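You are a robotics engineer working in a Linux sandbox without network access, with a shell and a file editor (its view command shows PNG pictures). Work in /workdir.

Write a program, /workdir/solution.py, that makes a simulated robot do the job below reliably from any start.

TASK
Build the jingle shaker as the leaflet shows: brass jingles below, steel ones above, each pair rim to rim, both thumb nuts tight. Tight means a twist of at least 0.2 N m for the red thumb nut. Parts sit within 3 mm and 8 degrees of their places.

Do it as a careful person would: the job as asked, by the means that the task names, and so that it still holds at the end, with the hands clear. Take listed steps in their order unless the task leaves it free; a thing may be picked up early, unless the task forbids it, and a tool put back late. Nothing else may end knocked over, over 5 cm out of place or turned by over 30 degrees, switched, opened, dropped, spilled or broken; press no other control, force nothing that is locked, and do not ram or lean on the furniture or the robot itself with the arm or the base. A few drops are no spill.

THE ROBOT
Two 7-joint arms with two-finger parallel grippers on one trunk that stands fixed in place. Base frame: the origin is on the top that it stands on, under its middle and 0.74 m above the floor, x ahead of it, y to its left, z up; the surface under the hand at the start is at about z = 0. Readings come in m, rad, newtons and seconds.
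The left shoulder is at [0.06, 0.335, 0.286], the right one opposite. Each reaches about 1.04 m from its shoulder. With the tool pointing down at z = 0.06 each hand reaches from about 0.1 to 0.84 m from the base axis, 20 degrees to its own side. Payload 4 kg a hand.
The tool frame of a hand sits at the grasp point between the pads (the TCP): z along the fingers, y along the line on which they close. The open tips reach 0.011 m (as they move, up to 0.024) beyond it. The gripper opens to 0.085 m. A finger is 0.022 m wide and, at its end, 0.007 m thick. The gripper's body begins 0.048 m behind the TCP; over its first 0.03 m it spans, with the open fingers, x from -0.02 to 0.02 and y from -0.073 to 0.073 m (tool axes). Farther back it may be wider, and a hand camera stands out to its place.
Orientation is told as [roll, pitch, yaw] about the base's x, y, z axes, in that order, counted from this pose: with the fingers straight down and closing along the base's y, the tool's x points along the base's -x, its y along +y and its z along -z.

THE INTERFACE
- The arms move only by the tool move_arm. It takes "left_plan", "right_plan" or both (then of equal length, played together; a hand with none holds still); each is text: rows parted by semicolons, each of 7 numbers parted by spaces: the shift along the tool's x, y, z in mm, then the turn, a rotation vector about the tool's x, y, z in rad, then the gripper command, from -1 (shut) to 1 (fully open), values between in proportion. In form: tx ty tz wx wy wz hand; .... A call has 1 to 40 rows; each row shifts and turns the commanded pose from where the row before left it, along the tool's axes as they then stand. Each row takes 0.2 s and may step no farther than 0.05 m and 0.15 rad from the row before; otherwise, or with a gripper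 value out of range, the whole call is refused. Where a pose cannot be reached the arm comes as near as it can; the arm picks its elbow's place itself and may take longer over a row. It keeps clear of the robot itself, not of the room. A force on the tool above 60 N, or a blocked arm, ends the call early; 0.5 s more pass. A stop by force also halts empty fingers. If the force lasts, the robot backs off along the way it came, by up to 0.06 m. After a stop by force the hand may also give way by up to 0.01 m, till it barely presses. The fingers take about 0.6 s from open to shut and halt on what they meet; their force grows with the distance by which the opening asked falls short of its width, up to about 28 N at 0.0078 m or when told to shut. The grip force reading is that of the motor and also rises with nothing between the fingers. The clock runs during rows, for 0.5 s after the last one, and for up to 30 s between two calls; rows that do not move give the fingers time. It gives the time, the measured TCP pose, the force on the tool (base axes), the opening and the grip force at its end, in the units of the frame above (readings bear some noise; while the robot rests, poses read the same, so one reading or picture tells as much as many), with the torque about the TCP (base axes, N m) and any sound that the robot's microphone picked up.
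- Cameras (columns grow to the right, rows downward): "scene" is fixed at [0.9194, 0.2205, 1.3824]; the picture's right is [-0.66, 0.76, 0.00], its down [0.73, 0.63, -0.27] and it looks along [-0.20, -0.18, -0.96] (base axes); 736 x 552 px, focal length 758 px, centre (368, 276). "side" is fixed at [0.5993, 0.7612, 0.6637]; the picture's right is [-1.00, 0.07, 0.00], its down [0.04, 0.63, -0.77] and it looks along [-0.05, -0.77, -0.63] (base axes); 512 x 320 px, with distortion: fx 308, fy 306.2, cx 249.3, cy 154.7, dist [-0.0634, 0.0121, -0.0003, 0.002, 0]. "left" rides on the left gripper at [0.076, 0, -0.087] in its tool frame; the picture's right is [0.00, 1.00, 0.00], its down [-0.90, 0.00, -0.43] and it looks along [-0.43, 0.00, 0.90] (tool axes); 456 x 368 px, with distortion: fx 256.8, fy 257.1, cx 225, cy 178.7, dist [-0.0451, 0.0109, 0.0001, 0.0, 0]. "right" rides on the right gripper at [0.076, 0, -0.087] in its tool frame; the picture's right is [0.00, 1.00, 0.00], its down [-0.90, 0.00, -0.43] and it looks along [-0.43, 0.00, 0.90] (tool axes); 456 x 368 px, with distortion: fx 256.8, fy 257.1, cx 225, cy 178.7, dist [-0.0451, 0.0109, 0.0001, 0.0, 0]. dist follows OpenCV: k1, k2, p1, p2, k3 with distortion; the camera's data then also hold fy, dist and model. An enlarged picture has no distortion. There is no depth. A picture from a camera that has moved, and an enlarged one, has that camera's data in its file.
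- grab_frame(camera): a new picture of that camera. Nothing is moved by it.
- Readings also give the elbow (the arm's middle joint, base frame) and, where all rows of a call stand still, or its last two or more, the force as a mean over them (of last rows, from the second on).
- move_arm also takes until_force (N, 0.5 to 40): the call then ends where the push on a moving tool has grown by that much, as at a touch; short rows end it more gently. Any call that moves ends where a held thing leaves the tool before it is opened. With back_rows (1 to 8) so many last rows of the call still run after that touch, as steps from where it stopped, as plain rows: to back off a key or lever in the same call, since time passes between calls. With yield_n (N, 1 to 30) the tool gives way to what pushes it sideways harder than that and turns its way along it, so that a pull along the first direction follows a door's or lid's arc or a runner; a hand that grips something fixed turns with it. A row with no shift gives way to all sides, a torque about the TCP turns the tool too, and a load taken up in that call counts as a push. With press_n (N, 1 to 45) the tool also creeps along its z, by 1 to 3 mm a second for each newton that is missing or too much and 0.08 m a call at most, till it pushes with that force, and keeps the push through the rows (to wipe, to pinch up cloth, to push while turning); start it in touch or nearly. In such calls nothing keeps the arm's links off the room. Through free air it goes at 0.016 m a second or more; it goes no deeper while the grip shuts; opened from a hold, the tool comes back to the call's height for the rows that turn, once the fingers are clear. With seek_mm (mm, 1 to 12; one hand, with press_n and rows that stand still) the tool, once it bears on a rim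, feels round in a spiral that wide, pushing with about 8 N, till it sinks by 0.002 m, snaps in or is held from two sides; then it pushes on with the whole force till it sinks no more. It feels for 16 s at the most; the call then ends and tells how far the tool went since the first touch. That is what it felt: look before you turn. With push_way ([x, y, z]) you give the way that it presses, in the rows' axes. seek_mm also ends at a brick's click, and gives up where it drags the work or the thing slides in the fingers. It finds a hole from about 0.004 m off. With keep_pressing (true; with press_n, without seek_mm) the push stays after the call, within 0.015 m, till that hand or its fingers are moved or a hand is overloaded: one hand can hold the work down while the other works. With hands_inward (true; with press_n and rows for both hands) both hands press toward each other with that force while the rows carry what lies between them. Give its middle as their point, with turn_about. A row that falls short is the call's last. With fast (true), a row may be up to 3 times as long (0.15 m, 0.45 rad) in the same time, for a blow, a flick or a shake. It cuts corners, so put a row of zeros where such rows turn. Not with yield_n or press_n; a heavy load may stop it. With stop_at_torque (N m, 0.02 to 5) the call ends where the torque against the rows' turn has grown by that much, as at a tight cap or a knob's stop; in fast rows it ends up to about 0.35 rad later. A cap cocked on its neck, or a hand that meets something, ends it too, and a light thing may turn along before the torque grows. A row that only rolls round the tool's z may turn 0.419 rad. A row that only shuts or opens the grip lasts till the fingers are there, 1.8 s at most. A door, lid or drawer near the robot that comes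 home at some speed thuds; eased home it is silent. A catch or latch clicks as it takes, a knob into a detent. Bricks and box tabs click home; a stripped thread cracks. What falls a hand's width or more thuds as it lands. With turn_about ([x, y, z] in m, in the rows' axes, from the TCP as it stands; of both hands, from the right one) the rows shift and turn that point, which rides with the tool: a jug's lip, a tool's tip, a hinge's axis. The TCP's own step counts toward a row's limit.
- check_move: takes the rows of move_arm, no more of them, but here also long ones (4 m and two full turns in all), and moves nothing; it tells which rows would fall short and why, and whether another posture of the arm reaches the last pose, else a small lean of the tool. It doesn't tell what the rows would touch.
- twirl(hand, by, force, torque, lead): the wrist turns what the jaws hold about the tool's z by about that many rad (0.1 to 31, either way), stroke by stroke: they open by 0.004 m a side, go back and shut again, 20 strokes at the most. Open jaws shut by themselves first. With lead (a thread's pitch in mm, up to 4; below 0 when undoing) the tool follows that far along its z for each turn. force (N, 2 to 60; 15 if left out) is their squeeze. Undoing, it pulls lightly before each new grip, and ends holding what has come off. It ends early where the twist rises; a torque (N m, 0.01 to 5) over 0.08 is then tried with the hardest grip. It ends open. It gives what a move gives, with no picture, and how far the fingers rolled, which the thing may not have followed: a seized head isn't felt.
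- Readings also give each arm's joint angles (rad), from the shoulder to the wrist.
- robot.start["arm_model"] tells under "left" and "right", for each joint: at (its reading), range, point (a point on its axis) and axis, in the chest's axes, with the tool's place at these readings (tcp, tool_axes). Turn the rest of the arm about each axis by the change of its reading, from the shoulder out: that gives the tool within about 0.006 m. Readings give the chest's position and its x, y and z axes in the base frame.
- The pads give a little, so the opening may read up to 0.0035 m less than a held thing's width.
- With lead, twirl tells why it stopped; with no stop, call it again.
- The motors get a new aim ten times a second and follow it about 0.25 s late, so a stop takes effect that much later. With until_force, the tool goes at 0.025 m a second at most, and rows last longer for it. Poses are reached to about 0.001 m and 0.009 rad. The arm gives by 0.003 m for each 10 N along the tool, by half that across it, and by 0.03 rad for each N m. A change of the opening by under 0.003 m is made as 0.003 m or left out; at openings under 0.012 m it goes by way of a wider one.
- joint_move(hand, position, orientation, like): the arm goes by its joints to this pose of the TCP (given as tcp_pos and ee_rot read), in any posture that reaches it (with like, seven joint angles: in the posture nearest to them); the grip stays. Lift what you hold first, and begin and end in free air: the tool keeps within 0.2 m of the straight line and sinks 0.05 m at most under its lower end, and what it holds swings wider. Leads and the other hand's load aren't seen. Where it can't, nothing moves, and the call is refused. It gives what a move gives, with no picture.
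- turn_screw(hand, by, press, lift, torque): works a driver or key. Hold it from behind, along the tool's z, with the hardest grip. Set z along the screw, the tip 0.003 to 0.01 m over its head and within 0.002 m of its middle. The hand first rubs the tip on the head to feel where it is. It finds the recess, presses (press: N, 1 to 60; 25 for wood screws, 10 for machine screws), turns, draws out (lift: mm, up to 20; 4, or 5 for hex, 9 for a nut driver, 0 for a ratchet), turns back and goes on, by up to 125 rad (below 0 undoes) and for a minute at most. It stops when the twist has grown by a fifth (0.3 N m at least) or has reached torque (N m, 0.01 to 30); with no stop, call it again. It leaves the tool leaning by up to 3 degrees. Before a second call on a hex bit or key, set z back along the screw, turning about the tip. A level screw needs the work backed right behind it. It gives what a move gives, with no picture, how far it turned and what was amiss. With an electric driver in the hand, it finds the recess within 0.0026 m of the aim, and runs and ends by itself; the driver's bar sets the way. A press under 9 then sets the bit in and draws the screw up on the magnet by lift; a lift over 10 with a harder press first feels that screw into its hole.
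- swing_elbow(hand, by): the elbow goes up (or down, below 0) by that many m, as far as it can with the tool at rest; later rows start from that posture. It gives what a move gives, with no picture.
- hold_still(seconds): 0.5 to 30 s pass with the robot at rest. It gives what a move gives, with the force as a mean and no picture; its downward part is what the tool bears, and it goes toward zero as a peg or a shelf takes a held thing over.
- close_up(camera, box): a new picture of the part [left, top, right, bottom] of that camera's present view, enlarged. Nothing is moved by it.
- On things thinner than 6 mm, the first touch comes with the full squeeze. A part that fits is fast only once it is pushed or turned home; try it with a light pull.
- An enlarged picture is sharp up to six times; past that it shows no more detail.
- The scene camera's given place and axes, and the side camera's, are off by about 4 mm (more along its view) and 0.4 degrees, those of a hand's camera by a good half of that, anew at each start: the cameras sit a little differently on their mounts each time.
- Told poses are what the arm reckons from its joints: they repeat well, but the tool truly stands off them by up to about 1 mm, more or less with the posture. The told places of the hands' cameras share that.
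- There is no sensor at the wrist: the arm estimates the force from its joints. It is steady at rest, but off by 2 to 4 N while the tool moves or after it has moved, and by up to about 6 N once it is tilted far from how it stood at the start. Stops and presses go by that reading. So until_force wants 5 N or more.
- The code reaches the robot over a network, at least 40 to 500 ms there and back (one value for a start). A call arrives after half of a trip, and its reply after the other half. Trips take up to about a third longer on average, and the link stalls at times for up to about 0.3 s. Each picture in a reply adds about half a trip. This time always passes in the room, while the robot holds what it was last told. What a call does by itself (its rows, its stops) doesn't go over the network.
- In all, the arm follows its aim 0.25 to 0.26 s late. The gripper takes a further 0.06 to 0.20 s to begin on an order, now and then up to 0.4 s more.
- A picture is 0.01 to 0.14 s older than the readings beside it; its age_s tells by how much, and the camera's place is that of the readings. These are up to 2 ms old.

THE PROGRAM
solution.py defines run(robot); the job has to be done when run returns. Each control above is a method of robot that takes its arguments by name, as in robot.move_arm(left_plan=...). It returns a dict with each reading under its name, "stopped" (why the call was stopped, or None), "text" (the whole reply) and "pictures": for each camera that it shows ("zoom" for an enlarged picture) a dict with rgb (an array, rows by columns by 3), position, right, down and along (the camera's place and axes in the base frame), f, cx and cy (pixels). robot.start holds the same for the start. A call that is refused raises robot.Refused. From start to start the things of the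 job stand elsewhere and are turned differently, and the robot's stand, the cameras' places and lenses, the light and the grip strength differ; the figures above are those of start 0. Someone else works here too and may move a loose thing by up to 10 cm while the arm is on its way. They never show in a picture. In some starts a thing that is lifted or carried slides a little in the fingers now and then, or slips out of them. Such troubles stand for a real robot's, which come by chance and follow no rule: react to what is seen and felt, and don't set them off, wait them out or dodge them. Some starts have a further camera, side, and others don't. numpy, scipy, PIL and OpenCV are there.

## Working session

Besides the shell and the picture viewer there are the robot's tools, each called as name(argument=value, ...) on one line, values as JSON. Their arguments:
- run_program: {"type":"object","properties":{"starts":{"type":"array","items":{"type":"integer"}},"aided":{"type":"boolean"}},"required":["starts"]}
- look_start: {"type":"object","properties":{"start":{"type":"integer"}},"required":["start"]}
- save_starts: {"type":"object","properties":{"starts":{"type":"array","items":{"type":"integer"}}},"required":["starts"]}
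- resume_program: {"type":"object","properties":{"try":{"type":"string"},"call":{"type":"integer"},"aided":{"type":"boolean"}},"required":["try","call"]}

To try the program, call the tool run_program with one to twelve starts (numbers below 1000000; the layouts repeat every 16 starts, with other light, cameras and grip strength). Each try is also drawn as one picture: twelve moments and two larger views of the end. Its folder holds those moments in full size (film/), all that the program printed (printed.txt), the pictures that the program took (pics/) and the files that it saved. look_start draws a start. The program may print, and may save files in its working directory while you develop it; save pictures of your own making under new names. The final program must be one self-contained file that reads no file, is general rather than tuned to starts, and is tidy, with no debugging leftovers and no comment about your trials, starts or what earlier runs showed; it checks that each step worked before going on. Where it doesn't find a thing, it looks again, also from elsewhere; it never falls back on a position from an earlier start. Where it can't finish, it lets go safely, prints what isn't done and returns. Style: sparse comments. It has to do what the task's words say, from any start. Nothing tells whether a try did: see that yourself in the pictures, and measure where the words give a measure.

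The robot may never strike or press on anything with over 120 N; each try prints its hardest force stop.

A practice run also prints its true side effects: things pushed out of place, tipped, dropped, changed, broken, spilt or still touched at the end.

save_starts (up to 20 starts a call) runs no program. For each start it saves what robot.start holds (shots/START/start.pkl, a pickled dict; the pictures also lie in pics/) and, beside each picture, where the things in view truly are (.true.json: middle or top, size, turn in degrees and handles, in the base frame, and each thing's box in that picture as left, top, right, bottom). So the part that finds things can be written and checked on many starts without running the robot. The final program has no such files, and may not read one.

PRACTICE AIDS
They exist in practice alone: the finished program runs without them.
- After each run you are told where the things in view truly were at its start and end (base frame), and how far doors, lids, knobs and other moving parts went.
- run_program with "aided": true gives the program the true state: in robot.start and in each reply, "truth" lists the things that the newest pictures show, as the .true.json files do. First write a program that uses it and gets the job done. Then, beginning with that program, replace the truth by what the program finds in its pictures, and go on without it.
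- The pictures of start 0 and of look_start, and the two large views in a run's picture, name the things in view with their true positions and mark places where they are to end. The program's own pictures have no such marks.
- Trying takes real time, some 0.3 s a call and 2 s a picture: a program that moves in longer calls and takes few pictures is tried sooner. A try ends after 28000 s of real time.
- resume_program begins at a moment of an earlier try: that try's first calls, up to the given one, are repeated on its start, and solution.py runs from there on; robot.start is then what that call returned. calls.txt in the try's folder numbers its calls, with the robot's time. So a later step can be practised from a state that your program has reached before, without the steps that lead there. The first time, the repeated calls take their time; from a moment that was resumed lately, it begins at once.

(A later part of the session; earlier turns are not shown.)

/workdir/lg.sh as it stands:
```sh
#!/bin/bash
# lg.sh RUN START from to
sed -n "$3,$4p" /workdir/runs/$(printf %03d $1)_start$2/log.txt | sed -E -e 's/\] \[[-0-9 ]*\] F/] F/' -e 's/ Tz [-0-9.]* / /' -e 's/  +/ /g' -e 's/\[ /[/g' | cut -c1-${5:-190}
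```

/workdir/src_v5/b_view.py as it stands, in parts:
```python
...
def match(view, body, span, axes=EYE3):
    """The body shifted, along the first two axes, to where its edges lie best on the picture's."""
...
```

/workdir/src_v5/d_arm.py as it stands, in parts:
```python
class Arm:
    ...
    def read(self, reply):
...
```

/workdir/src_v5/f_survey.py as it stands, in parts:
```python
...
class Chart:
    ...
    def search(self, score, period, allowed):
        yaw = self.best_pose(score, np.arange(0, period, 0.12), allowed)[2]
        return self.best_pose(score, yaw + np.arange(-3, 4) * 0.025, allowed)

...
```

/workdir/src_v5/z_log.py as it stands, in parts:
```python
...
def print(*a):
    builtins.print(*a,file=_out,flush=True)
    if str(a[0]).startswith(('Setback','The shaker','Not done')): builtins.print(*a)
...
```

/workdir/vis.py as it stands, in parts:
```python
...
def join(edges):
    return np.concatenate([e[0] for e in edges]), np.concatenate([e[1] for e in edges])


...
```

View /tmp/a.png

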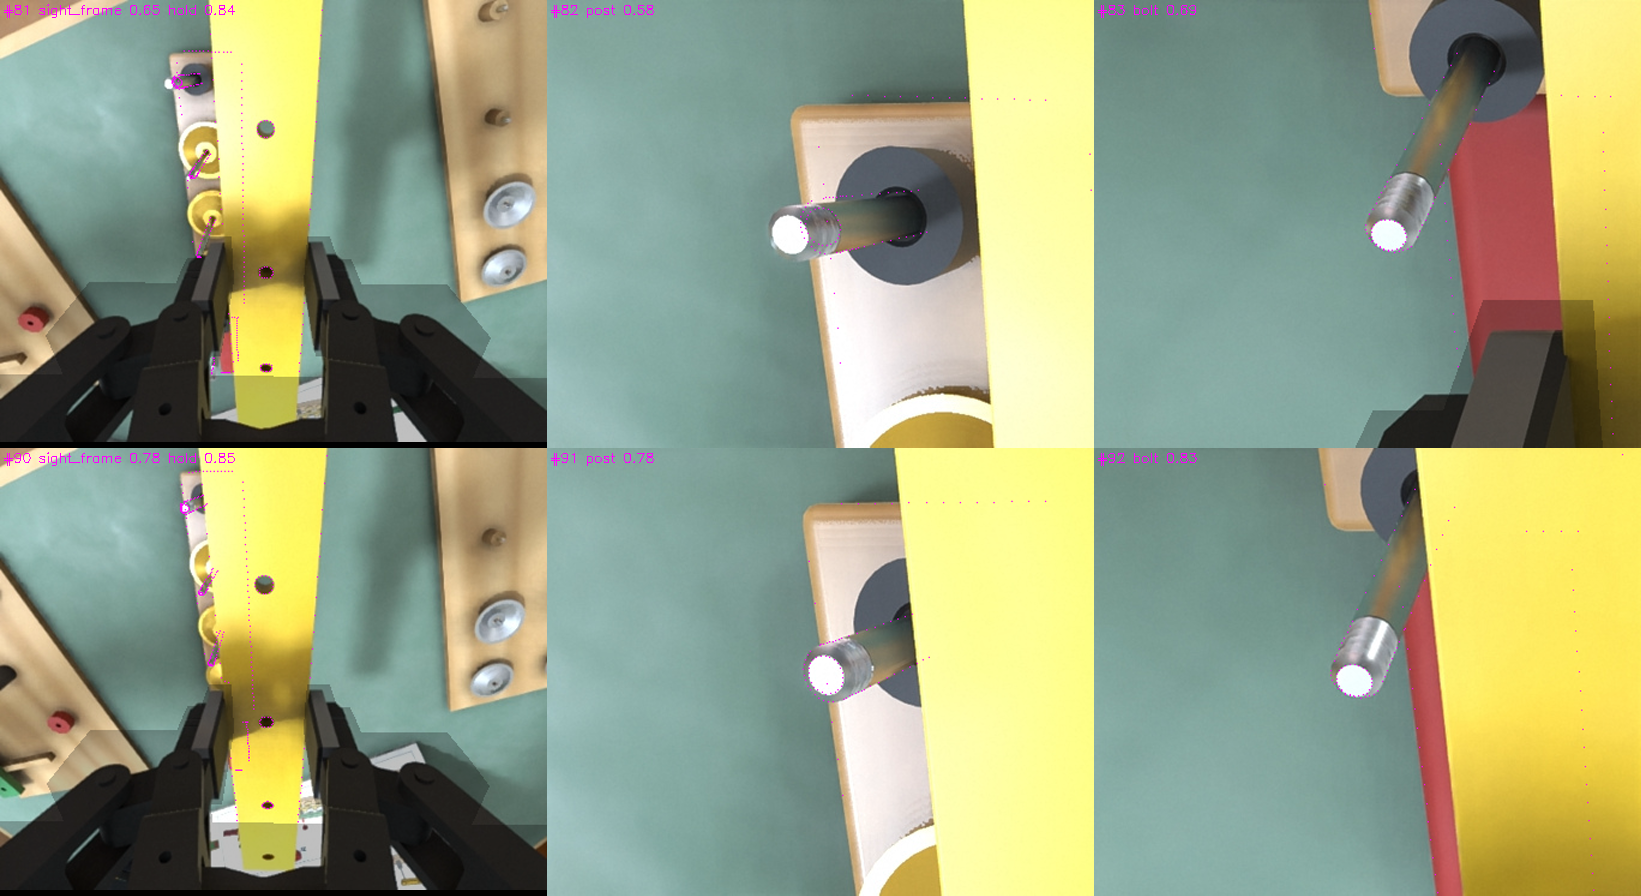

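```bash
cd /workdir && grep -n "^calibrate" runs/024_start74/log.txt | cut -c1-200; ./lg.sh 24 74 740 1000 170 | grep -v "^ [lr] .* e \[.* 0\.[0-9]\] F\|^ [lr] .* -0\.[0-9]* *\] F\|^ [lr] .* 0\. *\] F\|travel.*cost 0\.[0-9] " | cut -c1-150
```

```text
36:calibrate right [ 0.3075  2.0334  1.9199 -0.1654  4.9006 -6.6354] [0.471  0.0651 0.    ] -2.5472 0.8356 0.8359
57:calibrate left [-2.8662 -0.2105  6.8933  4.1324 -0.7798  8.7757] [0.4718 0.0653 0.    ] -2.5691 0.7964 0.8028
 FIT inspect #161 rail green score 0.90 [162. 293. 30.5] d [4.4 3. 5.5] tilt 0.9 yaw 48.15
way 7.2469 right [-0.06 0. 0.0137] 0.0
 travel left [0.25 0.645 0.4 ] cost 2.0 6
 travel right [0.2022 0.3375 0.0841] cost 64.1 6
 FIT before pick #162 rail green score 0.83 [162.2 291.6 30.9] d [0.2 -1.4 0.4] tilt 1.5 yaw 49.48
 travel right [0.5751 0.0836 0.1757] cost 9.3 6
 FIT sight_frame #163 frame None score 0.80 [467. 66.1 0. ] d [0.3 -1.3 -0. ] tilt 0.0 yaw -148.78
 FIT hold #163 rail green score 0.93 [524.4 50.8 161.9] d [-0.7 0. 0.1] tilt 0.7 yaw -146.73
 FIT post #164 frame None score 0.77 [467. 66.4 0. ] d [0.3 -1. 0. ] tilt 0.0 yaw -148.72
 FIT bolt #165 frame None score 0.00 [467. 66.4 0. ] d [0. 0. 0.] tilt 0.0 yaw -148.72
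NOTE bolt 0.0 0.216 0.0
 r 904.1 [0.5192 0.0971 0.1207] e [0.1 0.1 1.3] F [-0.1 0.6 -0.2] w 0.0319 39.7 q [0.7 0.9 -0.2 1. 0.2 1.2 -0.3] ed 29 gap 45 
 r 912.3 [0.5195 0.0973 0.1098] e [0.4 0.3 3.4] F [-0.9 -0.3 5. ] w 0.0319 40.4 q [0.7 0.9 -0.2 1. 0.2 1.2 -0.3] ed 30 gap 44 
 FIT hold #166 rail green score 0.85 [468.7 66.7 100.9] d [0.9 -0.3 5.4] tilt 5.2 yaw -148.43
NOT ON True 0.0055 0.088
 FIT sight_frame #167 frame None score 0.69 [466.3 67.4 0. ] d [-0.7 0.9 0. ] tilt 0.0 yaw -149.82
 FIT hold #167 rail green score 0.95 [524.5 48.7 187.2] d [-0.4 0.1 -0.5] tilt 0.1 yaw -149.00
 FIT post #168 frame None score 0.73 [466.1 67.6 0. ] d [-0.9 1.1 0. ] tilt 0.0 yaw -149.94
 FIT bolt #169 frame None score 0.00 [466.1 67.6 0. ] d [0. 0. 0.] tilt 0.0 yaw -149.94
NOTE bolt 0.0 0.216 0.0
 r 938.9 [0.5167 0.0973 0.1168] e [-0.6 1.2 10.3] F [0. 0.3 1. ] w 0.0319 39.9 q [0.7 0.9 -0.2 1.2 0.2 1. -0.3] ed 28 gap 51 stopped in row 38 (right 
 FIT hold #170 rail green score 0.90 [465.7 68.9 104.5] d [0. 0.2 2.1] tilt 2.1 yaw -149.93
NOT ON stopped in row 38 (right hand): the force on the tool changed by as much as was asked; the commanded pose now lies on the row's line, as far al
 FIT sight_frame #171 frame None score 0.69 [465.8 67.1 0. ] d [-0.3 -0.5 0. ] tilt 0.0 yaw -149.95
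 FIT hold #171 rail green score 0.95 [523.3 47.6 195.1] d [0.2 -0.2 0.3] tilt 0.1 yaw -149.66
 FIT post #172 frame None score 0.68 [465.7 67.2 0. ] d [-0.4 -0.4 0. ] tilt 0.0 yaw -150.04
 FIT bolt #173 frame None score 0.00 [465.7 67.2 0. ] d [0. 0. 0.] tilt 0.0 yaw -150.04
NOTE bolt 0.0 0.216 -0.0
 r 961.8 [0.5158 0.0947 0.1117] e [0.5 -0.3 5.2] F [0. -2.6 4.5] w 0.0319 39.8 q [0.7 0.8 -0.1 1.3 0.2 0.9 -0.4] ed 27 gap 52 
 FIT hold #174 rail green score 0.92 [465.5 66.8 99.6] d [-0.1 0.3 2.1] tilt 3.0 yaw -149.98
NOT ON True 0.0021 0.0474
 FIT sight_frame #175 frame None score 0.74 [463.5 66.2 0. ] d [-2.2 -1. 0. ] tilt 0.0 yaw -150.21
 FIT hold #175 rail green score 0.93 [522.3 47.2 209.9] d [0.2 -0.2 1. ] tilt 1.0 yaw -149.89
 FIT post #176 frame None score 0.72 [463.4 66.2 0. ] d [-2.2 -1. 0. ] tilt 0.0 yaw -150.19
 FIT bolt #177 frame None score 0.00 [463.4 66.2 0. ] d [0. 0. 0.] tilt 0.0 yaw -150.19
NOTE bolt 0.0 0.216 0.0
 r 979.6 [0.5138 0.0927 0.1252] e [0.7 -0.2 5.4] F [-3.9 -0.8 4.3] w 0.0319 39.8 q [0.7 0.8 -0.1 1.4 0.2 0.8 -0.4] ed 25 gap 56 
 r 987.9 [0.5131 0.0926 0.1131] e [0. -0.3 6.3] F [-4.9 0. 10.1] w 0.0319 39.6 q [0.7 0.8 -0.1 1.4 0.2 0.8 -0.4] ed 25 gap 55 
 FIT hold #178 rail green score 0.95 [463.9 65.6 101. ] d [0. 0.1 2.7] tilt 2.9 yaw -150.47
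NOT ON True 0.0027 0.0499
 FIT sight_frame #179 frame None score 0.67 [465.7 68.1 0. ] d [2.3 1.8 0. ] tilt 0.0 yaw -150.28
 FIT hold #179 rail green score 0.96 [520.1 46.2 222.1] d [0. -0. 0.3] tilt 0.3 yaw -150.28
 FIT post #180 frame None score 0.46 [465.8 68.2 0. ] d [2.4 2. 0. ] tilt 0.0 yaw -150.34
 FIT bolt #181 frame None score 0.00 [465.8 68.2 0. ] d [0. 0. 0.] tilt 0.0 yaw -150.34
NOTE bolt 0.0 0.216 0.0
 r 1003.5 [0.5157 0.0954 0.1251] e [0.6 0.2 5.2] F [-2.7 -0.1 3.4] w 0.0319 39.7 q [0.7 0.7 -0.1 1.4 0.2 0.7 -0.4] ed 25 gap 57 
 r 1011.5 [0.5151 0.0959 0.1251] e [0. 0.7 18.2] F [-0.8 -0.3 -2.3] w 0.0319 39.8 q [0.7 0.7 -0.1 1.4 0.2 0.8 -0.4] ed 25 gap 57 stopped in row 37 (ri
 FIT hold #182 rail green score 0.93 [466.4 69.3 110.6] d [-0.3 -0. 0.6] tilt 0.3 yaw -150.39
NOT ON stopped in row 37 (right hand): the force on the tool changed by as much as was asked; the commanded pose now lies on the row's line, as far al
 FIT sight_frame #183 frame None score 0.67 [465.2 69.1 0. ] d [-0.6 0.9 -0. ] tilt 0.0 yaw -150.99
 FIT hold #183 rail green score 0.96 [522.5 47.7 222.7] d [0.2 -0.2 -0.5] tilt 0.7 yaw -150.23
 FIT post #184 frame None score 0.46 [465.1 69.7 0. ] d [-0.7 1.5 -0. ] tilt 0.0 yaw -151.27
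 FIT bolt #185 frame None score 0.00 [465.1 69.7 0. ] d [0. 0. 0.] tilt 0.0 yaw -151.27
NOTE bolt 0.0 0.216 0.0
 r 1029.5 [0.5141 0.0969 0.1252] e [0.3 0.5 5.8] F [-2.6 0.4 5.9] w 0.0319 39.5 q [0.7 0.7 -0.1 1.4 0.2 0.8 -0.4] ed 24 gap 57 
 r 1037.5 [0.5139 0.097 0.1252] e [0.1 0.6 18.8] F [-1.8 0.3 -2.2] w 0.0319 40.2 q [0.7 0.8 -0.1 1.4 0.2 0.8 -0.4] ed 24 gap 56 stopped in row 37 (rig
 FIT hold #186 rail green score 0.91 [464.8 71.3 110.9] d [0. 0.3 0.2] tilt 0.3 yaw -151.40
NOT ON stopped in row 37 (right hand): the force on the tool changed by as much as was asked; the commanded pose now lies on the row's line, as far al
Setback: the rail does not go on
 r 1052.8 [0.5793 -0.0154 0.0558] e [0.3 -1.2 -1.2] F [-1.4 0.8 -2.2] w 0.0319 39.6 q [0.5 0.8 -0.1 1.5 0.2 0.6 -0.2] ed 27 gap 57 
 FIT hold #187 rail green score 0.99 [530.3 -41.2 42.2] d [0.1 0.1 -0. ] tilt 0.4 yaw -151.25
survey False (0.8891021609306335, array([0.465, 0.06 , 0. ]), -2.6131853071795863) True
loose green 1.00 (0.530 -0.041); red 0.90 (0.158 0.072); red 0.86 (0.255 0.170); red 0.33 (0.330 -0.033); red 0.32 (0.305 -0.045);
 FIT sight_frame #189 frame None score 0.77 [464.9 61.6 0. ] d [-0.2 -8.1 -0. ] tilt 0.0 yaw -148.31
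 FIT seat #190 rail green score 0.52 [462.4 64.6 84.1] d [-2.4 2.8 -5.9] tilt 2.3 yaw -147.45
 FIT sight_frame #191 frame None score 0.81 [464.4 61.8 0. ] d [-0.5 0.2 -0. ] tilt 0.0 yaw -148.05
 FIT seat #192 rail green score 0.27 [465. 60.9 95.5] d [0.6 -1. 5.5] tilt 1.4 yaw -147.99
 FIT inspect #193 rail green score 0.84 [530.3 -40. 11.7] d [0.2 0.7 -0.9] tilt 1.1 yaw -151.31
way 0.0304 right [0. 0. 0.0137] 0.0
 r 1094.7 [0.5307 -0.0396 0.0643] e [0.6 0.3 -1.1] F [-0.7 0.5 -2.4] w 0.0464 0.0 q [0.5 0.8 -0.2 1.4 0.2 0.9 -0.2] ed 38 gap 60 
 FIT before pick #194 rail green score 0.82 [530.2 -39.3 10.8] d [-0.1 0.7 -0.9] tilt 0.8 yaw -151.31
 FIT sight_frame #195 frame None score 0.79 [464.4 60.3 0. ] d [-0.1 -1.5 -0. ] tilt 0.0 yaw -147.81
 FIT hold #195 rail green score 0.89 [520.8 45.5 160.6] d [-1.1 0.3 -1.2] tilt 0.2 yaw -147.63
 FIT post #196 frame None score 0.78 [464.5 60.2 0. ] d [0.1 -1.6 0. ] tilt 0.0 yaw -147.76
 FIT bolt #197 frame None score 0.88 [462.9 62.5 0. ] d [-1.6 2.3 0. ] tilt 0.0 yaw -148.32
NOTE bolt 0.8816 0.2162 -1.0217
 r 1124.8 [0.4653 0.0617 0.1099] e [0.7 0.1 2.8] F [-0.3 -0.5 4.7] w 0.0319 40.3 q [0.6 0.8 -0.2 1.3 0.2 1. -0.4] ed 42 gap 57 
 FIT hold #198 rail green score 0.87 [464.1 61.8 95. ] d [-0.3 -0.2 0.2] tilt 2.4 yaw -148.83
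NOT ON True 0.0003 0.0399
 FIT sight_frame #199 frame None score 0.80 [463.8 60.5 0. ] d [0.3 -1.3 -0. ] tilt 0.0 yaw -148.47
 FIT hold #199 rail green score 0.92 [521.4 44. 171.9] d [0.4 0.1 0.2] tilt 0.5 yaw -148.55
 FIT post #200 frame None score 0.79 [464. 60.5 0. ] d [0.5 -1.4 0. ] tilt 0.0 yaw -148.45
 FIT bolt #201 frame None score 0.85 [462.6 62.3 0. ] d [-1.3 1.8 0. ] tilt 0.0 yaw -148.68
NOTE bolt 0.8542 0.2162 -0.7065
 FIT hold #202 rail green score 0.88 [463.6 62. 92. ] d [-0.4 0. -0.4] tilt 0.6 yaw -149.43
 FIT seat #203 rail green score 0.89 [463.8 62.2 89.8] d [0.6 0.4 -0.2] tilt 1.9 yaw -149.42
=== SEAT 18 red nut [-0.108 0. 0.1118] t 1153.8
 l 1161.0 [0.3551 0.2551 0.2454] e [-1. 0. 1.1] F [0.2 -2.4 -0.1] w 0.0555 0.0 q [0.6 0.1 0.3 1.9 0. 1.2 0.1] ed 16 gap 407 
 l 1163.7 [0.2799 0.1453 0.1481] e [-0.2 0.4 1.1] F [-0.4 -2.9 -1.2] w 0.0555 0.0 q [0.8 0.3 0.2 2.1 -0. 0.9 0.1] ed 14 gap 382 
 FIT inspect #204 nut red score 0.98 [253.9 171.9 23.8] d [-1.2 1.9 -3.7] tilt 0.3 
way 0.1454 right [0.0007 0. 0.0137] 2.9716
 FIT before pick #205 nut red score 0.97 [252.9 171.7 23.8] d [-0.9 -0.2 -0. ] tilt 0.2 
 elbow 0.0778 [0.252 0.1686 0.058 ]
 elbow 0.0554 [0.2518 0.1688 0.0581]
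 FIT sight_frame #206 frame None score 0.80 [464.1 60.8 0. ] d [0.8 -0.9 -0. ] tilt 0.0 yaw -149.50
 FIT hold #207 nut red score 0.92 [548.1 90.5 135.9] d [-0.7 -0.2 -0.7] tilt 0.1 
 FIT post #208 frame None score 0.79 [464.1 61. 0. ] d [0.8 -0.6 0. ] tilt 0.0 yaw -149.62
 FIT hold #209 nut red score 0.93 [557.1 115.7 112.2] d [-0.1 0.3 0.5] tilt 0.5 
 FIT seat #210 nut red score 0.93 [557.6 115.7 110.9] d [0.4 0.1 -0.9] tilt 0.5 
=== SEAT 19 red nut [0.108 0. 0.1118] t 1202.7
```

```bash
cd /workdir && cat > /tmp/st.py <<'E'
import glob,re,numpy as np,os
for d in sorted(glob.glob('runs/0[12][0-9]_start*')):
    if int(d[5:8])<19: continue
    L=open(d+'/log.txt').read().split('\n'); cal={}; out=[]; arm='?'
    for i,l in enumerate(L):
        m=re.match(r'\s+([lr]) ',l)
        if m: arm=m.group(1)
        if l.startswith('calibrate'):
            cal[l.split()[1][0]]=float(l.split(']')[2].split()[0])
        if l.startswith('NOTE bolt'):
            s,sp,y=map(float,l.split()[2:5])
            nxt=L[i+1:i+9]
            es=[float(re.search(r' e \[\s*\S+\s+\S+\s+([-0-9.]+)',x).group(1)) for x in nxt if re.search(r' e \[',x)]
            bad=any(x.startswith('NOT ON') for x in nxt)
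            out.append('%s%s%s%s'%(arm,'%+.2f'%y if s>0 else ' none','!' if bad else '', '~' if max(es[:4])>3 else ''))
    print(d[5:],'L-R %+.2f'%np.degrees(cal.get('l',0)-cal.get('r',0)),' '.join(out))
E
python /tmp/st.py; sed -n 1,156p src/b_view.py
```

```text
class View:
    """A picture with its camera; `mount` is the camera's mounting error in its own axes."""

    def __init__(self, picture, mount=np.zeros(6)):
        self.rgb = np.asarray(picture["rgb"], np.float32)
        self.h, self.w = self.rgb.shape[:2]
        u, _, vt = np.linalg.svd(np.column_stack([picture["right"], picture["down"], picture["along"]]))
        self.told_p, self.told_R = np.array(picture["position"], float), u @ vt
        self.f = np.array([picture["f"], picture.get("fy", picture["f"])], float)
        self.c = np.array([picture["cx"], picture["cy"]], float) - 0.5
        self.dist = np.array(picture.get("dist", np.zeros(5)), float)
        self.hidden = np.zeros((self.h, self.w), np.float32)
        self.remount(mount)

    def remount(self, mount):
        self.mount = np.array(mount, float)
        self.p = self.told_p + self.told_R @ mount[:3]
        self.R = self.told_R @ turn(mount[3:])

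    def bend(self, q):
        if not self.dist.any():
            return q
        k1, k2, p1, p2, k3 = self.dist
        x, y = q[..., 0], q[..., 1]
        r = np.minimum(x * x + y * y, 2.0)
        return np.stack([x * k + 2 * p1 * x * y + p2 * (r + 2 * x * x),
                         y * k + 2 * p2 * x * y + p1 * (r + 2 * y * y)], -1)

    def px(self, points):
        q = (np.asarray(points, float) - self.p) @ self.R
        return self.bend(q[..., :2] / np.maximum(q[..., 2:], 1e-3)) * self.f + self.c

    def slopes(self, points):
        """Pixels moved per metre along each base axis, for each point."""
        return np.stack([self.px(points + 1e-5 * e) - self.px(points) for e in EYE3], -1) * 1e5

    def scale(self, point):
        return self.f[0] / max((point - self.p) @ self.R[:, 2], 1e-3)

    def slide(self, point, z):
        """Where the line of sight through a point is at height z."""
        return self.p + (point - self.p) * (z - self.p[2]) / (point[2] - self.p[2])

    def sample(self, image, uv):
        flat = np.clip(uv, -1e4, 1e4).astype(np.float32).reshape(-1, 2)
        n = len(flat)
        flat = np.concatenate([flat, np.zeros((-n % 1024 or 1024, 2), np.float32)]).reshape(-1, 1024, 2)
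        out = cv2.remap(image, flat, None, cv2.INTER_LINEAR, borderMode=cv2.BORDER_REPLICATE)
        return out.reshape(-1, *image.shape[2:])[:n].reshape(*uv.shape[:-1], *image.shape[2:])

    def shows(self, uv):
        inside = ((uv >= 2) & (uv <= [self.w - 3, self.h - 3])).all(-1)
        return inside & (self.sample(self.hidden, uv) < 0.5)

    def without(self, clouds):
        """The same view with the hull of each cloud of points masked out."""
        view = copy.copy(self)
        view.hidden = self.hidden.copy()
        for cloud in clouds:
            ahead = cloud[(cloud - self.p) @ self.R[:, 2] > 0.02]
            if len(ahead) > 2:
                hull = cv2.convexHull(np.clip(np.rint(self.px(ahead)), -2e4, 2e4).astype(np.int32))
                cv2.fillConvexPoly(view.hidden, hull, 1.0)
        return view

    def edge_maps(self):
        """Edge strength for eight directions of the edge's normal."""
        smooth = cv2.GaussianBlur(self.rgb, (0, 0), 1.0)
        gx, gy = (cv2.Sobel(smooth, -1, *d, ksize=1) / 2 for d in ((1, 0), (0, 1)))
        raw = [contrast(gx * np.cos(a) + gy * np.sin(a), smooth) for a in np.arange(8, dtype=np.float32) * np.pi / 8]
        maps = [np.maximum(raw[k] - raw[k - 4] - 0.3, 0) for k in range(8)]
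        maps = [cv2.GaussianBlur(m / (m + 2.0), (0, 0), 1.2) for m in maps]
        return np.array([m - 0.5 * cv2.blur(m, (15, 15)) for m in maps], np.float32)


def contrast(gradient, colour):
    shade = gradient.mean(-1, keepdims=True)
    return np.sqrt(shade[..., 0] ** 2 + 3 * ((gradient - shade) ** 2).sum(-1)) * 130 / (colour.mean(-1) + 40)


def project_edges(view, body):
    """A body's edge points that show in a view, with their pixels, slopes and normals."""
    points, tangents = body.edges(view.p)
    shown = view.shows(view.px(points))
    points, slopes = points[shown], view.slopes(points[shown])
    along = unit(np.einsum("nij,nj->ni", slopes, tangents[shown]))
    return points, view.px(points), slopes, along[:, ::-1] * [-1, 1]


def match(view, body, span, axes=EYE3):
    """The body shifted, along the first two axes, to where its edges lie best on the picture's."""
    _, uv, slopes, normals = project_edges(view, body)
    if len(uv) < 20:
        return body.placed(score=0.0)
    ticks = np.linspace(-span, span, 2 * int(min(span * view.scale(body.p) / 1.5, 32)) + 3)
    grid = np.stack(np.meshgrid(ticks, ticks), -1).reshape(-1, 2)
    at = np.rint(uv[..., None] + slopes @ axes[:, :2] @ grid.T).astype(np.int32)
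    direction = np.rint(np.arctan2(normals[:, 1], normals[:, 0]) * 8 / np.pi).astype(int) % 8
    hits = view.edge_maps[direction[:, None], np.clip(at[:, 1], 0, view.h - 1), np.clip(at[:, 0], 0, view.w - 1)]
    score = hits.mean(0) * (1 - 0.05 * (grid ** 2).sum(1) / span ** 2)
    return body.placed(body.p + axes[:, :2] @ grid[score.argmax()], score=float(score.max()))


def profiles(view, uv, normals, reach):
    """Edge strength along each normal, from -reach to reach pixels."""
    at = uv[:, None] + np.arange(-reach - 3, reach + 4)[None, :, None] * normals[:, None]
    along = (normals[:, ::-1] * [-1, 1])[:, None]
    colour = sum(view.sample(view.rgb, at + k * along) for k in (-2, -1, 0, 1, 2)) / 5
    gradient = ndimage.gaussian_filter1d(colour, 0.9, axis=1, order=1, mode="nearest")
    return (contrast(gradient, colour) * view.shows(at))[:, 3:-3]


def peaks(strength, expected, width):
    """Offset and strength of the best edge near the expected offset."""
    reach = strength.shape[1] // 2
    offsets = np.arange(-reach, reach + 1)
    top = np.zeros_like(strength, bool)
    top[:, 1:-1] = (strength[:, 1:-1] > strength[:, :-2]) & (strength[:, 1:-1] >= strength[:, 2:])
    score = top * strength / (strength + 6) * np.exp(-0.5 * ((offsets - expected[:, None]) / width) ** 2)
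    i, k = np.arange(len(strength)), np.clip(score.argmax(1), 1, 2 * reach - 1)
    a, b, c = strength[i, k - 1], strength[i, k], strength[i, k + 1]
    return offsets[k] + np.clip(0.5 * (a - c) / np.minimum(a - 2 * b + c, -1e-6), -0.5, 0.5), b * top[i, k]


def refine(views, body, shift, spin, axes=EYE3, widths=(3.0, 2.0, 1.5), remount=False):
    """Robust fit of a body's edges, its score being the share that is met.

    `shift` and `spin` tell how well the pose is known along and about the axes; with `remount`
    the camera's mounting is fitted as well."""
    sigma = np.r_[shift * np.ones(3), spin * np.ones(3), remount * np.repeat([0.003, 0.005], 3)]
    x, fitted, mount = np.zeros(12), body, views[0].mount
    for width in widths:
        strength, J = [], []
        for view in views:
            points, uv, slopes, normals = project_edges(view, fitted)
            g = np.einsum("ni,nij->nj", normals, slopes)
            J.append(sigma * np.hstack([g @ axes, np.cross(points - fitted.p, g) @ axes,
                                        -g @ view.R, -np.cross(points - view.p, g) @ view.R]))
            strength.append(profiles(view, uv, normals, int(2.5 * width) + 3))
        strength, J, step = np.concatenate(strength), np.concatenate(J), np.zeros(12)
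        if len(J) < 20:
            return body.placed(score=0.0)
        for _ in range(5):
            d, g = peaks(strength, J @ step, width)
            w = g / (g + 4) * np.maximum(1 - ((d - J @ step) / (1.5 * width)) ** 2, 0) ** 2
            step = np.linalg.solve(J.T @ (J * w[:, None]) + np.eye(12), J.T @ (w * d) - x)
        x += step
        change = x * sigma
        met = np.exp(-0.5 * (d - J @ step) ** 2) * np.clip(g - 1, 0, 1.5) / 1.5
        fitted = body.placed(body.p + axes @ change[:3], turn(axes @ change[3:6]) @ body.R, float(met.mean()))
        if remount:
            for view in views:
                view.remount(mount + change[6:])
    return fittedTraceback (most recent call last):
  File "/tmp/st.py", line 4, in <module>
    L=open(d+'/log.txt').read().split('\n'); cal={}; out=[]; arm='?'
      ~~~~^^^^^^^^^^^^^^
FileNotFoundError: [Errno 2] No such file or directory: 'runs/019_start12/log.txt'
```

```bash
cd /workdir && sed -i 's/if int(d\[5:8\])<19: continue/if int(d[5:8])<15 or not os.path.exists(d+"\/log.txt"): continue/' /tmp/st.py && python /tmp/st.py; sed -n 1,217p src/c_shapes.py
```

```text
022_start0 L-R +0.20 
022_start17 L-R -0.21 l+0.01 l-0.20
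022_start19 L-R -0.58 l+0.11 l+0.17
022_start20 L-R -0.67 l+0.24
022_start21 L-R -0.48 l+0.21 l+0.16
022_start27 L-R -0.20 l+0.04 l-0.01
022_start34 L-R -0.56 l+0.10 l+0.23
022_start38 L-R +0.37 l-0.15 l-0.04
022_start44 L-R +0.12 l+0.52 l+0.71
022_start5 L-R -0.04 l+0.15 l+0.14! l+0.22
022_start58 L-R -0.68 r-1.56
022_start8 L-R +0.21 r-0.07 l-0.08
024_start0 L-R +0.66 l-0.02 l-0.54
024_start1 L-R -1.69 l+0.12
024_start12 L-R -0.69 
024_start2 L-R +0.66 l-0.20 l-0.45
024_start24 L-R -0.52 l+0.16 l+0.33
024_start3 L-R +0.45 l-0.22 l+1.12! l-0.14
024_start30 L-R +0.66 l-0.04 l-0.37! l-0.33
024_start36 L-R +1.09 l-0.17 r+0.43!~ r+0.31
024_start43 L-R -0.24 l+0.15 l-0.05
024_start5 L-R +0.49 r+0.28 r+0.20
024_start60 L-R +0.54 l-0.16 l+0.01
024_start74 L-R -1.25 r+0.50!~ r none!~ r-0.48!~ r-0.70! r-0.51 r none!~ r none!~ r none!~ r none! r none!~ r none! r-1.02! r-0.71
# Sizes in metres. A part's origin is the middle of its upper face (of the flange, for a jingle);
# the frame's is on the table under the middle pin, with x toward the handle.
PINS, BOLTS = (-0.056, 0.0, 0.056), (-0.108, 0.108)
PIN_TOP, BOLT_TOP, BAR_TOP, TRAY_TOP = 0.089, 0.101, 0.018, 0.009
CROWN, KNOB = 0.0048, 0.011


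def across(v):
    return np.array([-v[1], v[0], 0.0])


def circle(centre, r, n, middle=0.0, half=np.pi):
    """Points and tangents of a level circle or arc; r may be a function of the angle."""
    def at(a):
        return centre + (r(a) if callable(r) else r) * np.hstack([np.cos(a), np.sin(a), 0 * a])
    angles = middle + half * (2 * (np.arange(n)[:, None] + 0.5) / n - 1)
    return at(angles), unit(at(angles + 1e-4) - at(angles))


def line(a, b, n):
    return a + (np.arange(n)[:, None] + 0.5) / n * (b - a), np.tile(unit(b - a), (n, 1))


def flanks(eye, top, length, r, n):
    """The two outline edges of an upright cylinder."""
    out = (eye - top) * FLAT
    s = r / max(size(out), 1.05 * r)
    sides = [top + r * (s * unit(out) + k * np.sqrt(1 - s * s) * across(unit(out))) for k in (-1, 1)]
    return [line(side, side - length * UP, n) for side in sides]


def jingle_edges(eye, crown):
    return [circle(0 * UP, 0.022, 56), circle(0 * UP, 0.0188, 40),
            circle(crown * UP, 0.0078, 28), circle(crown * UP, 0.0029, 14)]


def faces(eye, length):
    """Whether the top and the bottom of a cylinder show."""
    return eye[2] > 0.1 * size(eye), eye[2] < -length - 0.1 * size(eye)


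def spacer_edges(eye):
    edges = flanks(eye, 0 * UP, 0.026, 0.01, 14)
    for end, shows in zip((0 * UP, -0.026 * UP), faces(eye, 0.026)):
        edges += [circle(end, 0.01, 60), circle(end, 0.00425, 30)] if shows else [circle(end, 0.01, 24, bearing(eye), 1.3)]
    return edges


@functools.lru_cache(None)
def lobe(z, r, n, angle):
    """The stretch of a nut's rim that is alike on all its ten lobes: some of the crest, and one flank."""
    return circle(z * UP, lambda a: r * (1 - 0.446 * np.maximum(a - angle, 0)), n, angle, np.pi / 20)


def nut_edges(eye):
    angles, (top, bottom) = np.arange(10) * np.pi / 5, faces(eye, KNOB)
    edges = [lobe(z, 0.0135, 6, a) for z, shows in ((0.0, top), (-KNOB, bottom))
             for a in angles if shows or heading(a) @ unit(eye * FLAT) > 0.35]
    edges += [circle(-0.015 * UP, 0.0032, 20)] if bottom else [lobe(0.0, 0.00325, 2, a) for a in angles if top]
    points, tangents = circle(-0.015 * UP, 0.008, 40)
    beyond = np.linalg.norm((points + (eye - points) * (0.015 - KNOB) / (eye[2] + 0.015)) * FLAT, axis=1) > 0.0135
    seen = bottom | beyond & (points @ (eye * FLAT) > 0)
    return edges + [(points[seen], tangents[seen])]


def block_edges(eye, x0, x1, half, top, bottom, r, ends=(X, -X)):
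    """The outline of a block whose edges are rounded with radius r."""
    edges = []
    for out in (Y, -Y, *ends):
        run, (lo, hi), off = (Y, (-half, half), max(out[0] * x0, out[0] * x1)) if out[0] else (X, (x0, x1), half)
        heights = [top - r] if eye @ out < off else [bottom + r] if r else [bottom, top]
        for z in heights:
            core = (off - r) * out + z * UP
            normal = unit(np.cross(run, eye - core))
            edge = core + r * normal * np.sign(normal @ out)
            edges.append(line(edge + (lo + r + 0.002) * run, edge + (hi - r - 0.002) * run, int(8 + 130 * (hi - lo))))
    return edges


def rail_edges(eye):
    holes = [circle(s * X, 0.0035 if s in BOLTS else 0.0028, 16) for s in PINS + BOLTS]
    return holes + block_edges(eye, -0.125, 0.125, 0.016, 0.0, -0.01, 0.0)


def post_edges(eye, s):
    top, tip, r, taper = (BOLT_TOP, 0.002, 0.003, 0.0015) if s in BOLTS else (PIN_TOP, 0.0008, 0.002, 0.002)
    apex = s * X + top * UP
    shoulder = apex - taper * UP
    return ([circle(apex, tip, 24 if s in BOLTS else 8), circle(shoulder, r, 14, bearing(apex - eye), 1.35)]
            + flanks(eye, shoulder, 0.012, r, 8) + flanks(eye, shoulder - 0.012 * UP, 0.05, r, 10))


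def frame_edges(eye):
    return (block_edges(eye, -0.125, 0.125, 0.023, BAR_TOP, 0.0, 0.003)
            + block_edges(eye, 0.125, 0.215, 0.014, BAR_TOP, 0.0, 0.007, [X])
            + [edge for s in PINS + BOLTS for edge in post_edges(eye, s)])


def lattice(lo, hi, counts=(2, 2, 2)):
    return np.array(list(itertools.product(*(np.linspace(a, b, n) for a, b, n in zip(lo, hi, counts)))))


def balls(points, r):
    return np.column_stack([points, np.full(len(points), r)])


@dataclass
class Kind:
    edges: object
    half: tuple
    below: float
    above: float = 0.0
    grip: float = 0.0
    gap: float = 0.0


KINDS = {
    "cup": Kind(functools.partial(jingle_edges, crown=-CROWN), (0.022, 0.022), 0.0054, grip=0.0048, gap=0.012),
    "dome": Kind(functools.partial(jingle_edges, crown=CROWN), (0.022, 0.022), 0.0006, CROWN, grip=0.0048, gap=0.012),
    "spacer": Kind(spacer_edges, (0.01, 0.01), 0.026, grip=0.012, gap=0.014),
    "nut": Kind(nut_edges, (0.0135, 0.0135), 0.015, grip=0.010, gap=0.012),
    "rail": Kind(rail_edges, (0.125, 0.016), 0.01, grip=0.0095, gap=0.014),
    "handle": Kind(None, (0.045, 0.014), BAR_TOP, grip=0.015, gap=0.026),
    "frame": Kind(frame_edges, (0.125, 0.023), 0.0, BAR_TOP),
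}


class Body:
    """A rigid thing and its pose.

    The frame's `stack` holds the parts on it, in its own axes; the edges of its `marks` count as its own.
    A loose part's `ledges` are the obstacles seen round it; one that has fallen on the frame lies on a `perch`."""

    def __init__(self, kind, p, R=EYE3, colour=None):
        self.kind, self.colour, self.score, self.checked, self.laid = kind, colour, 0.0, False, False
        self.p, self.R, self.stack, self.marks = np.array(p, float), R, [], []
        self.perch, self.ledges = 0.0, np.zeros((0, 4))

    @property
    def shape(self):
        return KINDS[self.kind]

    @property
    def tilt(self):
        return size(swing(UP, self.R[:, 2]))

    @property
    def middle(self):
        return self.world(UP * (self.shape.above - self.shape.below) / 2)

    def placed(self, p=None, R=None, score=None):
        body = copy.copy(self)
        body.p, body.R = self.p if p is None else p, self.R if R is None else R
        body.score = self.score if score is None else score
        return body

    def carried(self, p, R):
        """This body's pose in the base frame, given that it is told in the axes at p, R."""
        return self.placed(p + R @ self.p, R @ self.R)

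    def within(self, p, R):
        return self.placed((self.p - p) @ R, R.T @ self.R)

    def world(self, points):
        return self.p + points @ self.R.T

    def bounds(self):
        return np.r_[-np.array(self.shape.half), -self.shape.below], np.r_[self.shape.half, self.shape.above]

    def hull(self, margin=0.0):
        lo, hi = self.bounds()
        if hi[0] != hi[1]:
            return self.world(lattice(lo - margin, hi + margin, (12, 2, 2)))
        return self.world(np.vstack([circle(z * UP, hi[0] + margin, 16)[0] for z in (lo[2] - margin, hi[2] + margin)]))

    def edges(self, eye):
        eye = (eye - self.p) @ self.R
        edges = self.shape.edges(eye) + [mark.edges(eye) for mark in self.marks]
        points, tangents = (np.concatenate(each) for each in zip(*edges))
        seen = np.ones(len(points), bool)
        for part in self.stack:
            near, far = np.sort([(part.p + corner - points) / (eye - points + 1e-12) for corner in part.bounds()], 0)
            seen &= np.maximum(near.max(1), 0.001) > far.min(1)
        return self.world(points[seen]), tangents[seen] @ self.R.T

    def spheres(self):
        """Spheres that fill the body, as rows of centre and radius."""
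        if self.kind == "frame":
            local = np.vstack([balls(lattice([-0.116, -0.014, 0.009], [0.116, 0.014, 0.009], (24, 3, 1)), 0.009),
                               balls(lattice([0.13, -0.005, 0.009], [0.206, 0.005, 0.009], (9, 2, 1)), 0.009)]
                              + [balls(line(s * X + BAR_TOP * UP, s * X + top * UP, 14)[0], 0.003)
                                 for posts, top in ((PINS, PIN_TOP), (BOLTS, BOLT_TOP)) for s in posts]
                              + [part.spheres() for part in self.stack])
        elif self.kind == "rail":
            local = balls(lattice([-0.12, -0.011, -0.005], [0.12, 0.011, -0.005], (25, 3, 1)), 0.005)
        elif self.kind == "spacer":
            local = balls(lattice(-0.019 * UP, -0.007 * UP, (1, 1, 3)), 0.0105)
        elif self.kind == "nut":
            local = balls(circle(-0.006 * UP, 0.0075, 8)[0], 0.0065)
        else:
            local = balls(np.vstack([circle(0 * UP, 0.02, 16)[0], circle(0 * UP, 0.009, 6)[0]]), 0.002)
        return np.column_stack([self.world(local[:, :3]), local[:, 3]])


def hand_boxes(width):
    """Low and high corners of boxes round the hand, in tool axes; the fingers come first."""
    y, tip = width / 2, tip_reach(width)
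    finger = np.array([[[-0.011, y, tip - 0.038], [0.011, y + 0.008, tip]],
                       [[-0.009, y + 0.007, tip - 0.03], [0.009, y + 0.014, tip - 0.013]],
                       [[-0.009, y + 0.003, tip - 0.044], [0.009, y + 0.024, tip - 0.028]],
                       [[-0.02, y + 0.003, tip - 0.06], [0.02, y + 0.033, tip - 0.042]]])
    other = np.sort(finger * [1, -1, 1], axis=1)
    return np.vstack([finger, other, [[[-0.02, -0.07, -0.085], [0.02, 0.07, -0.048]],
                                      [[-0.043, -0.045, -0.16], [0.043, 0.045, -0.078]],
                                      [[-0.046, -0.046, -0.35], [0.046, 0.046, -0.16]],
                                      [[0.03, -0.024, -0.135], [0.112, 0.024, -0.069]],
                                      [[0.03, -0.048, -0.19], [0.085, 0.048, -0.145]]]])
```

```bash
cd /workdir && for d in runs/022_start* runs/024_start*; do echo "$d $(grep -m1 '^calibrate left' $d/log.txt | sed -E 's/.*\] \[([^]]*)\] ([-0-9.]*).*/\1 \2/') $(grep '^stances' $d/log.txt | sed -E -e "s/stances //" -e "s/[][(),']//g" -e 's/left/l/g' -e 's/right/r/g' | awk 'NR%2==0{printf "%s %s %s | ",$1,$2,$3}') maxtravel $(sed -n '/=== TIGHTEN/,$p' $d/log.txt | grep travel | sed -E 's/.*cost ([0-9.]*).*/\1/' | sort -n | tail -1)"; done; ./lg.sh 24 36 1128 1160 150
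```

```text
runs/022_start0  0.4959 -0.0242  0.     -0.5925  maxtravel 
runs/022_start17 0.5372 0.0122 0.     -2.7972 0.4 r nut | 3.8 l handle |  maxtravel 0.0
runs/022_start19  0.5008 -0.0653 -0.     2.9963 1.0 l nut | 1.2 r handle |  maxtravel 0.1
runs/022_start20  0.5158 -0.0859 -0.     0.0469  maxtravel 
runs/022_start21  0.5219 -0.1446 -0.     -3.0524 1.3 l nut | 1.0 r handle |  maxtravel 3.9
runs/022_start27  0.5087 -0.0574  0.     -0.1319 1.1 r nut | 5.0 l handle | 0.8 l nut |  maxtravel 0.1
runs/022_start34  0.4907 -0.094   0.     1.6201 0.1 l nut | 0.3 r handle |  maxtravel 0.0
runs/022_start38  0.4195 -0.0858  0.     0.5637 0.1 l nut | 0.1 r handle |  maxtravel 0.0
runs/022_start44  0.5027 -0.1674 -0.     3.0233 0.4 l nut | 8.1 r nut |  maxtravel 0.1
runs/022_start5  0.5215 -0.1432  0.     -3.0496  maxtravel 
runs/022_start58  0.4718  0.0652 -0.     -2.5658  maxtravel 
runs/022_start8  0.4909 -0.016  -0.     -0.2633  maxtravel 0.0
runs/024_start0  0.4958 -0.0241  0.     -0.5858  maxtravel 
runs/024_start1 0.5364 0.0117 0.     -2.8043  maxtravel 
runs/024_start12  0.5014 -0.1674  0.     3.0216  maxtravel 
runs/024_start2  0.4899 -0.0954 -0.     1.6299  maxtravel 0.0
runs/024_start24  0.4909 -0.0161 -0.     -0.2709 0.1 r nut | 0.6 l handle | 0.2 l nut |  maxtravel 0.0
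runs/024_start3  0.5012 -0.0651  0.     3.0035  maxtravel 
runs/024_start30  0.4928  0.0232 -0.     0.1568 0.1 l nut | 1.8 r handle | 0.2 r nut |  maxtravel 185.7
runs/024_start36  0.5161 -0.0858 -0.     0.0548 0.3 r nut | 5.9 l handle |  maxtravel 71.6
runs/024_start43  0.5084 -0.0571 -0.     -0.1343 1.0 r nut | 4.1 l handle | 0.6 l nut |  maxtravel 0.1
runs/024_start5  0.5215 -0.1434  0.     -3.0471  maxtravel 0.0
runs/024_start60  0.5018 -0.167  -0.     3.0291 1.0 l nut | 0.2 r handle |  maxtravel 12.0
runs/024_start74 0.4718 0.0653 0.     -2.5691 0.2 r nut | 3.2 r handle |  maxtravel 0.1
 r 1415.2 [0.5342 -0.2871 0.2911] e [0.9 -1.5 1.1] F [0.6 1.2 1.1] w 0.0356 0.1 q [-0.1 0.4 -0.3 1.4 0.1 1.3 -0.1] ed 35 gap 99 
 r 1416.8 [0.4712 -0.4208 0.3903] e [1.2 -0.8 0.3] F [-0.6 0. 0. ] w 0.0356 0.2 q [-0.3 0.3 -0.2 1.3 0. 1.6 -0. ] ed 15 gap 102 
 l 1418.3 [0.4063 -0.0858 0.1231] e [1.6 0.7 0.4] F [2.6 -2.4 0.6] w 0.0364 0.0 q [1.1 0.6 0.2 1.9 0.2 0.4 -0.7] ed 24 gap 109 
 l 1419.5 [0.4061 -0.0862 0.1426] e [1.4 0.3 0.4] F [0.5 0.3 -0.1] w 0.0364 0.0 q [1.1 0.5 0.2 1.8 0.2 0.4 -0.7] ed 22 gap 111 
=== TIGHTEN t 1419.5
stances [(5.9, 'left', 'handle'), (8.4, 'left', 'nut'), (9.4, 'right', 'nut')]
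 travel left [0.529 -0.0959 0.2015] cost 0.0 1
 l 1421.3 [0.5306 -0.0955 0.2015] e [1.6 0.4 -0. ] F [1.4 -2. -0.7] w 0.0563 0.1 q [0.7 0.8 -0.1 1.1 0.1 1.2 0. ] ed 20 gap 107 
 l 1422.3 [0.5294 -0.0961 0.2021] e [0.4 -0.2 0.6] F [0.8 -0.6 -1.6] w 0.0563 0.0 q [0.7 0.8 -0.1 1.1 0.1 1.1 -0. ] ed 20 gap 107 
 FIT sight_frame #201 frame None score 0.80 [520.5 -86.6 -0. ] d [1.8 -0.9 0. ] tilt 0.0 yaw 1.49
stances [(5.9, 'left', 'handle'), (8.4, 'left', 'nut'), (9.4, 'right', 'nut')]
 travel left [0.47 0.42 0.39] cost 0.0 1
 l 1425.4 [0.4979 0.1815 0.3042] e [0.7 -0.4 1.2] F [2.5 -0.1 -0.3] w 0.0563 0.0 q [0.3 0.3 0. 1.5 -0. 1.3 -0. ] ed 2 gap 126 
 l 1428.1 [0.4711 0.4202 0.3911] e [1.1 0.2 1.1] F [0.5 -1.2 0.5] w 0.0563 0.0 q [-0.1 0.3 0.2 1.3 -0.1 1.6 0.1] ed 15 gap 129 
 travel right [0.711 -0.0817 0.0568] cost 0.0 1
 r 1430.7 [0.6018 -0.2363 0.2546] e [0.2 -0.8 0.1] F [0.2 0.5 1. ] w 0.0535 0.1 q [0. 0.6 -0.3 1.3 0.2 1.2 -0.4] ed 37 gap 94 
 r 1432.4 [0.7104 -0.0821 0.14 ] e [-0.6 -0.4 -1.5] F [0.6 1.1 0.8] w 0.0535 0.0 q [0.3 1. -0.2 0.9 0.3 1.1 -0.5] ed 32 gap 59 
 r 1437.2 [0.7106 -0.0821 0.0557] e [-0.4 -0.4 -1.1] F [-0.1 0.7 1.3] w 0.0535 0.1 q [0.3 1. -0.2 1. 0.3 0.9 -0.5] ed 31 gap 50 
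 r 1438.1 [0.7106 -0.0821 0.0557] e [-0.4 -0.4 -1.1] F [-0.3 0.7 1.2] w 0.0535 0.1 q [0.3 1. -0.2 1. 0.3 0.9 -0.5] ed 31 gap 50 
 r 1439.1 [0.7113 -0.0817 0.0433] e [0.3 -0. -1.5] F [0.2 0.1 2.7] w 0.0535 0.0 q [0.3 1.1 -0.2 1. 0.3 0.9 -0.5] ed 31 gap 49 
 r 1440.9 [0.7107 -0.0822 0.0262] e [-0.3 -0.5 -0.6] F [-0.2 1.1 0.6] w 0.0535 0.1 q [0.3 1.1 -0.2 1. 0.3 0.9 -0.5] ed 31 gap 47 
 r 1442.5 [0.7108 -0.0823 0.0263] e [-0.2 -0.6 -0.5] F [-0.5 0.8 0.9] w 0.028 32.7 q [0.3 1.1 -0.2 1. 0.3 0.9 -0.5] ed 30 gap 47 
 travel left [0.4126 -0.0894 0.1541] cost 50.6 6
 l 1444.7 [0.4396 0.145 0.2629] e [0.4 -0.7 -0.2] F [1.4 -0.5 -1.3] w 0.0395 0.2 q [0.4 0.3 -0.1 1.6 0. 1.2 -0.2] ed 9 gap 126 
 l 1447.6 [0.413 -0.088 0.1537] e [0.4 1.4 -0.4] F [2.5 -0.3 -1.1] w 0.0395 0.0 q [0.7 0.7 -0.2 1.4 0.2 1.1 -0.2] ed 39 gap 108 {'the left wrist leant
 l 1448.6 [0.4129 -0.088 0.1537] e [0.3 1.4 -0.4] F [2.4 -0.4 -1.2] w 0.0395 0.1 q [0.7 0.7 -0.2 1.4 0.2 1.1 -0.2] ed 38 gap 108 
 FIT nut #202 nut red score 0.93 [411.9 -90.4 110.5] d [-0.6 -1. 0. ] tilt 0.3 
 l 1449.9 [0.4124 -0.0896 0.1419] e [0.5 0.8 -0.2] F [0.7 -2.7 -0.6] w 0.0395 0.0 q [0.7 0.7 -0.2 1.4 0.2 1.1 -0.2] ed 39 gap 107 
 l 1451.7 [0.4124 -0.0894 0.1239] e [0.5 1. -0.2] F [1. -2.3 0. ] w 0.0395 0.1 q [0.7 0.7 -0.2 1.4 0.2 1. -0.2] ed 39 gap 105 
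 l 1453.7 [0.411 -0.0908 0.1242] e [-0.9 -0.4 0.1] F [1.4 -1.2 0.5] w 0.0364 0.1 q [0.9 0.7 0.1 1.4 -0.1 1. -0.5] ed 8 gap 100 
 l 1455.6 [0.4115 -0.09 0.124 ] e [-0.4 0.4 -0.1] F [0. -1. -1.4] w 0.0263 33.2 q [0.6 0.8 -0.5 1.4 0.4 1.1 -0. ] ed 90 gap 109 
 l 1457.7 [0.4107 -0.0898 0.1237] e [-1.2 0.6 -0.3] F [0.3 -0.7 0.3] w 0.0364 0.0 q [1. 0.7 0.2 1.4 -0.2 1. -0.8] ed 29 gap 97 
 l 1460.0 [0.4118 -0.09 0.1236] e [-0.1 0.4 -0.4] F [-1.5 -1. -1.4] w 0.0263 32.8 q [0.4 0.9 -1. 1.4 0.8 1.2 0.1] ed 170 gap 111 
```

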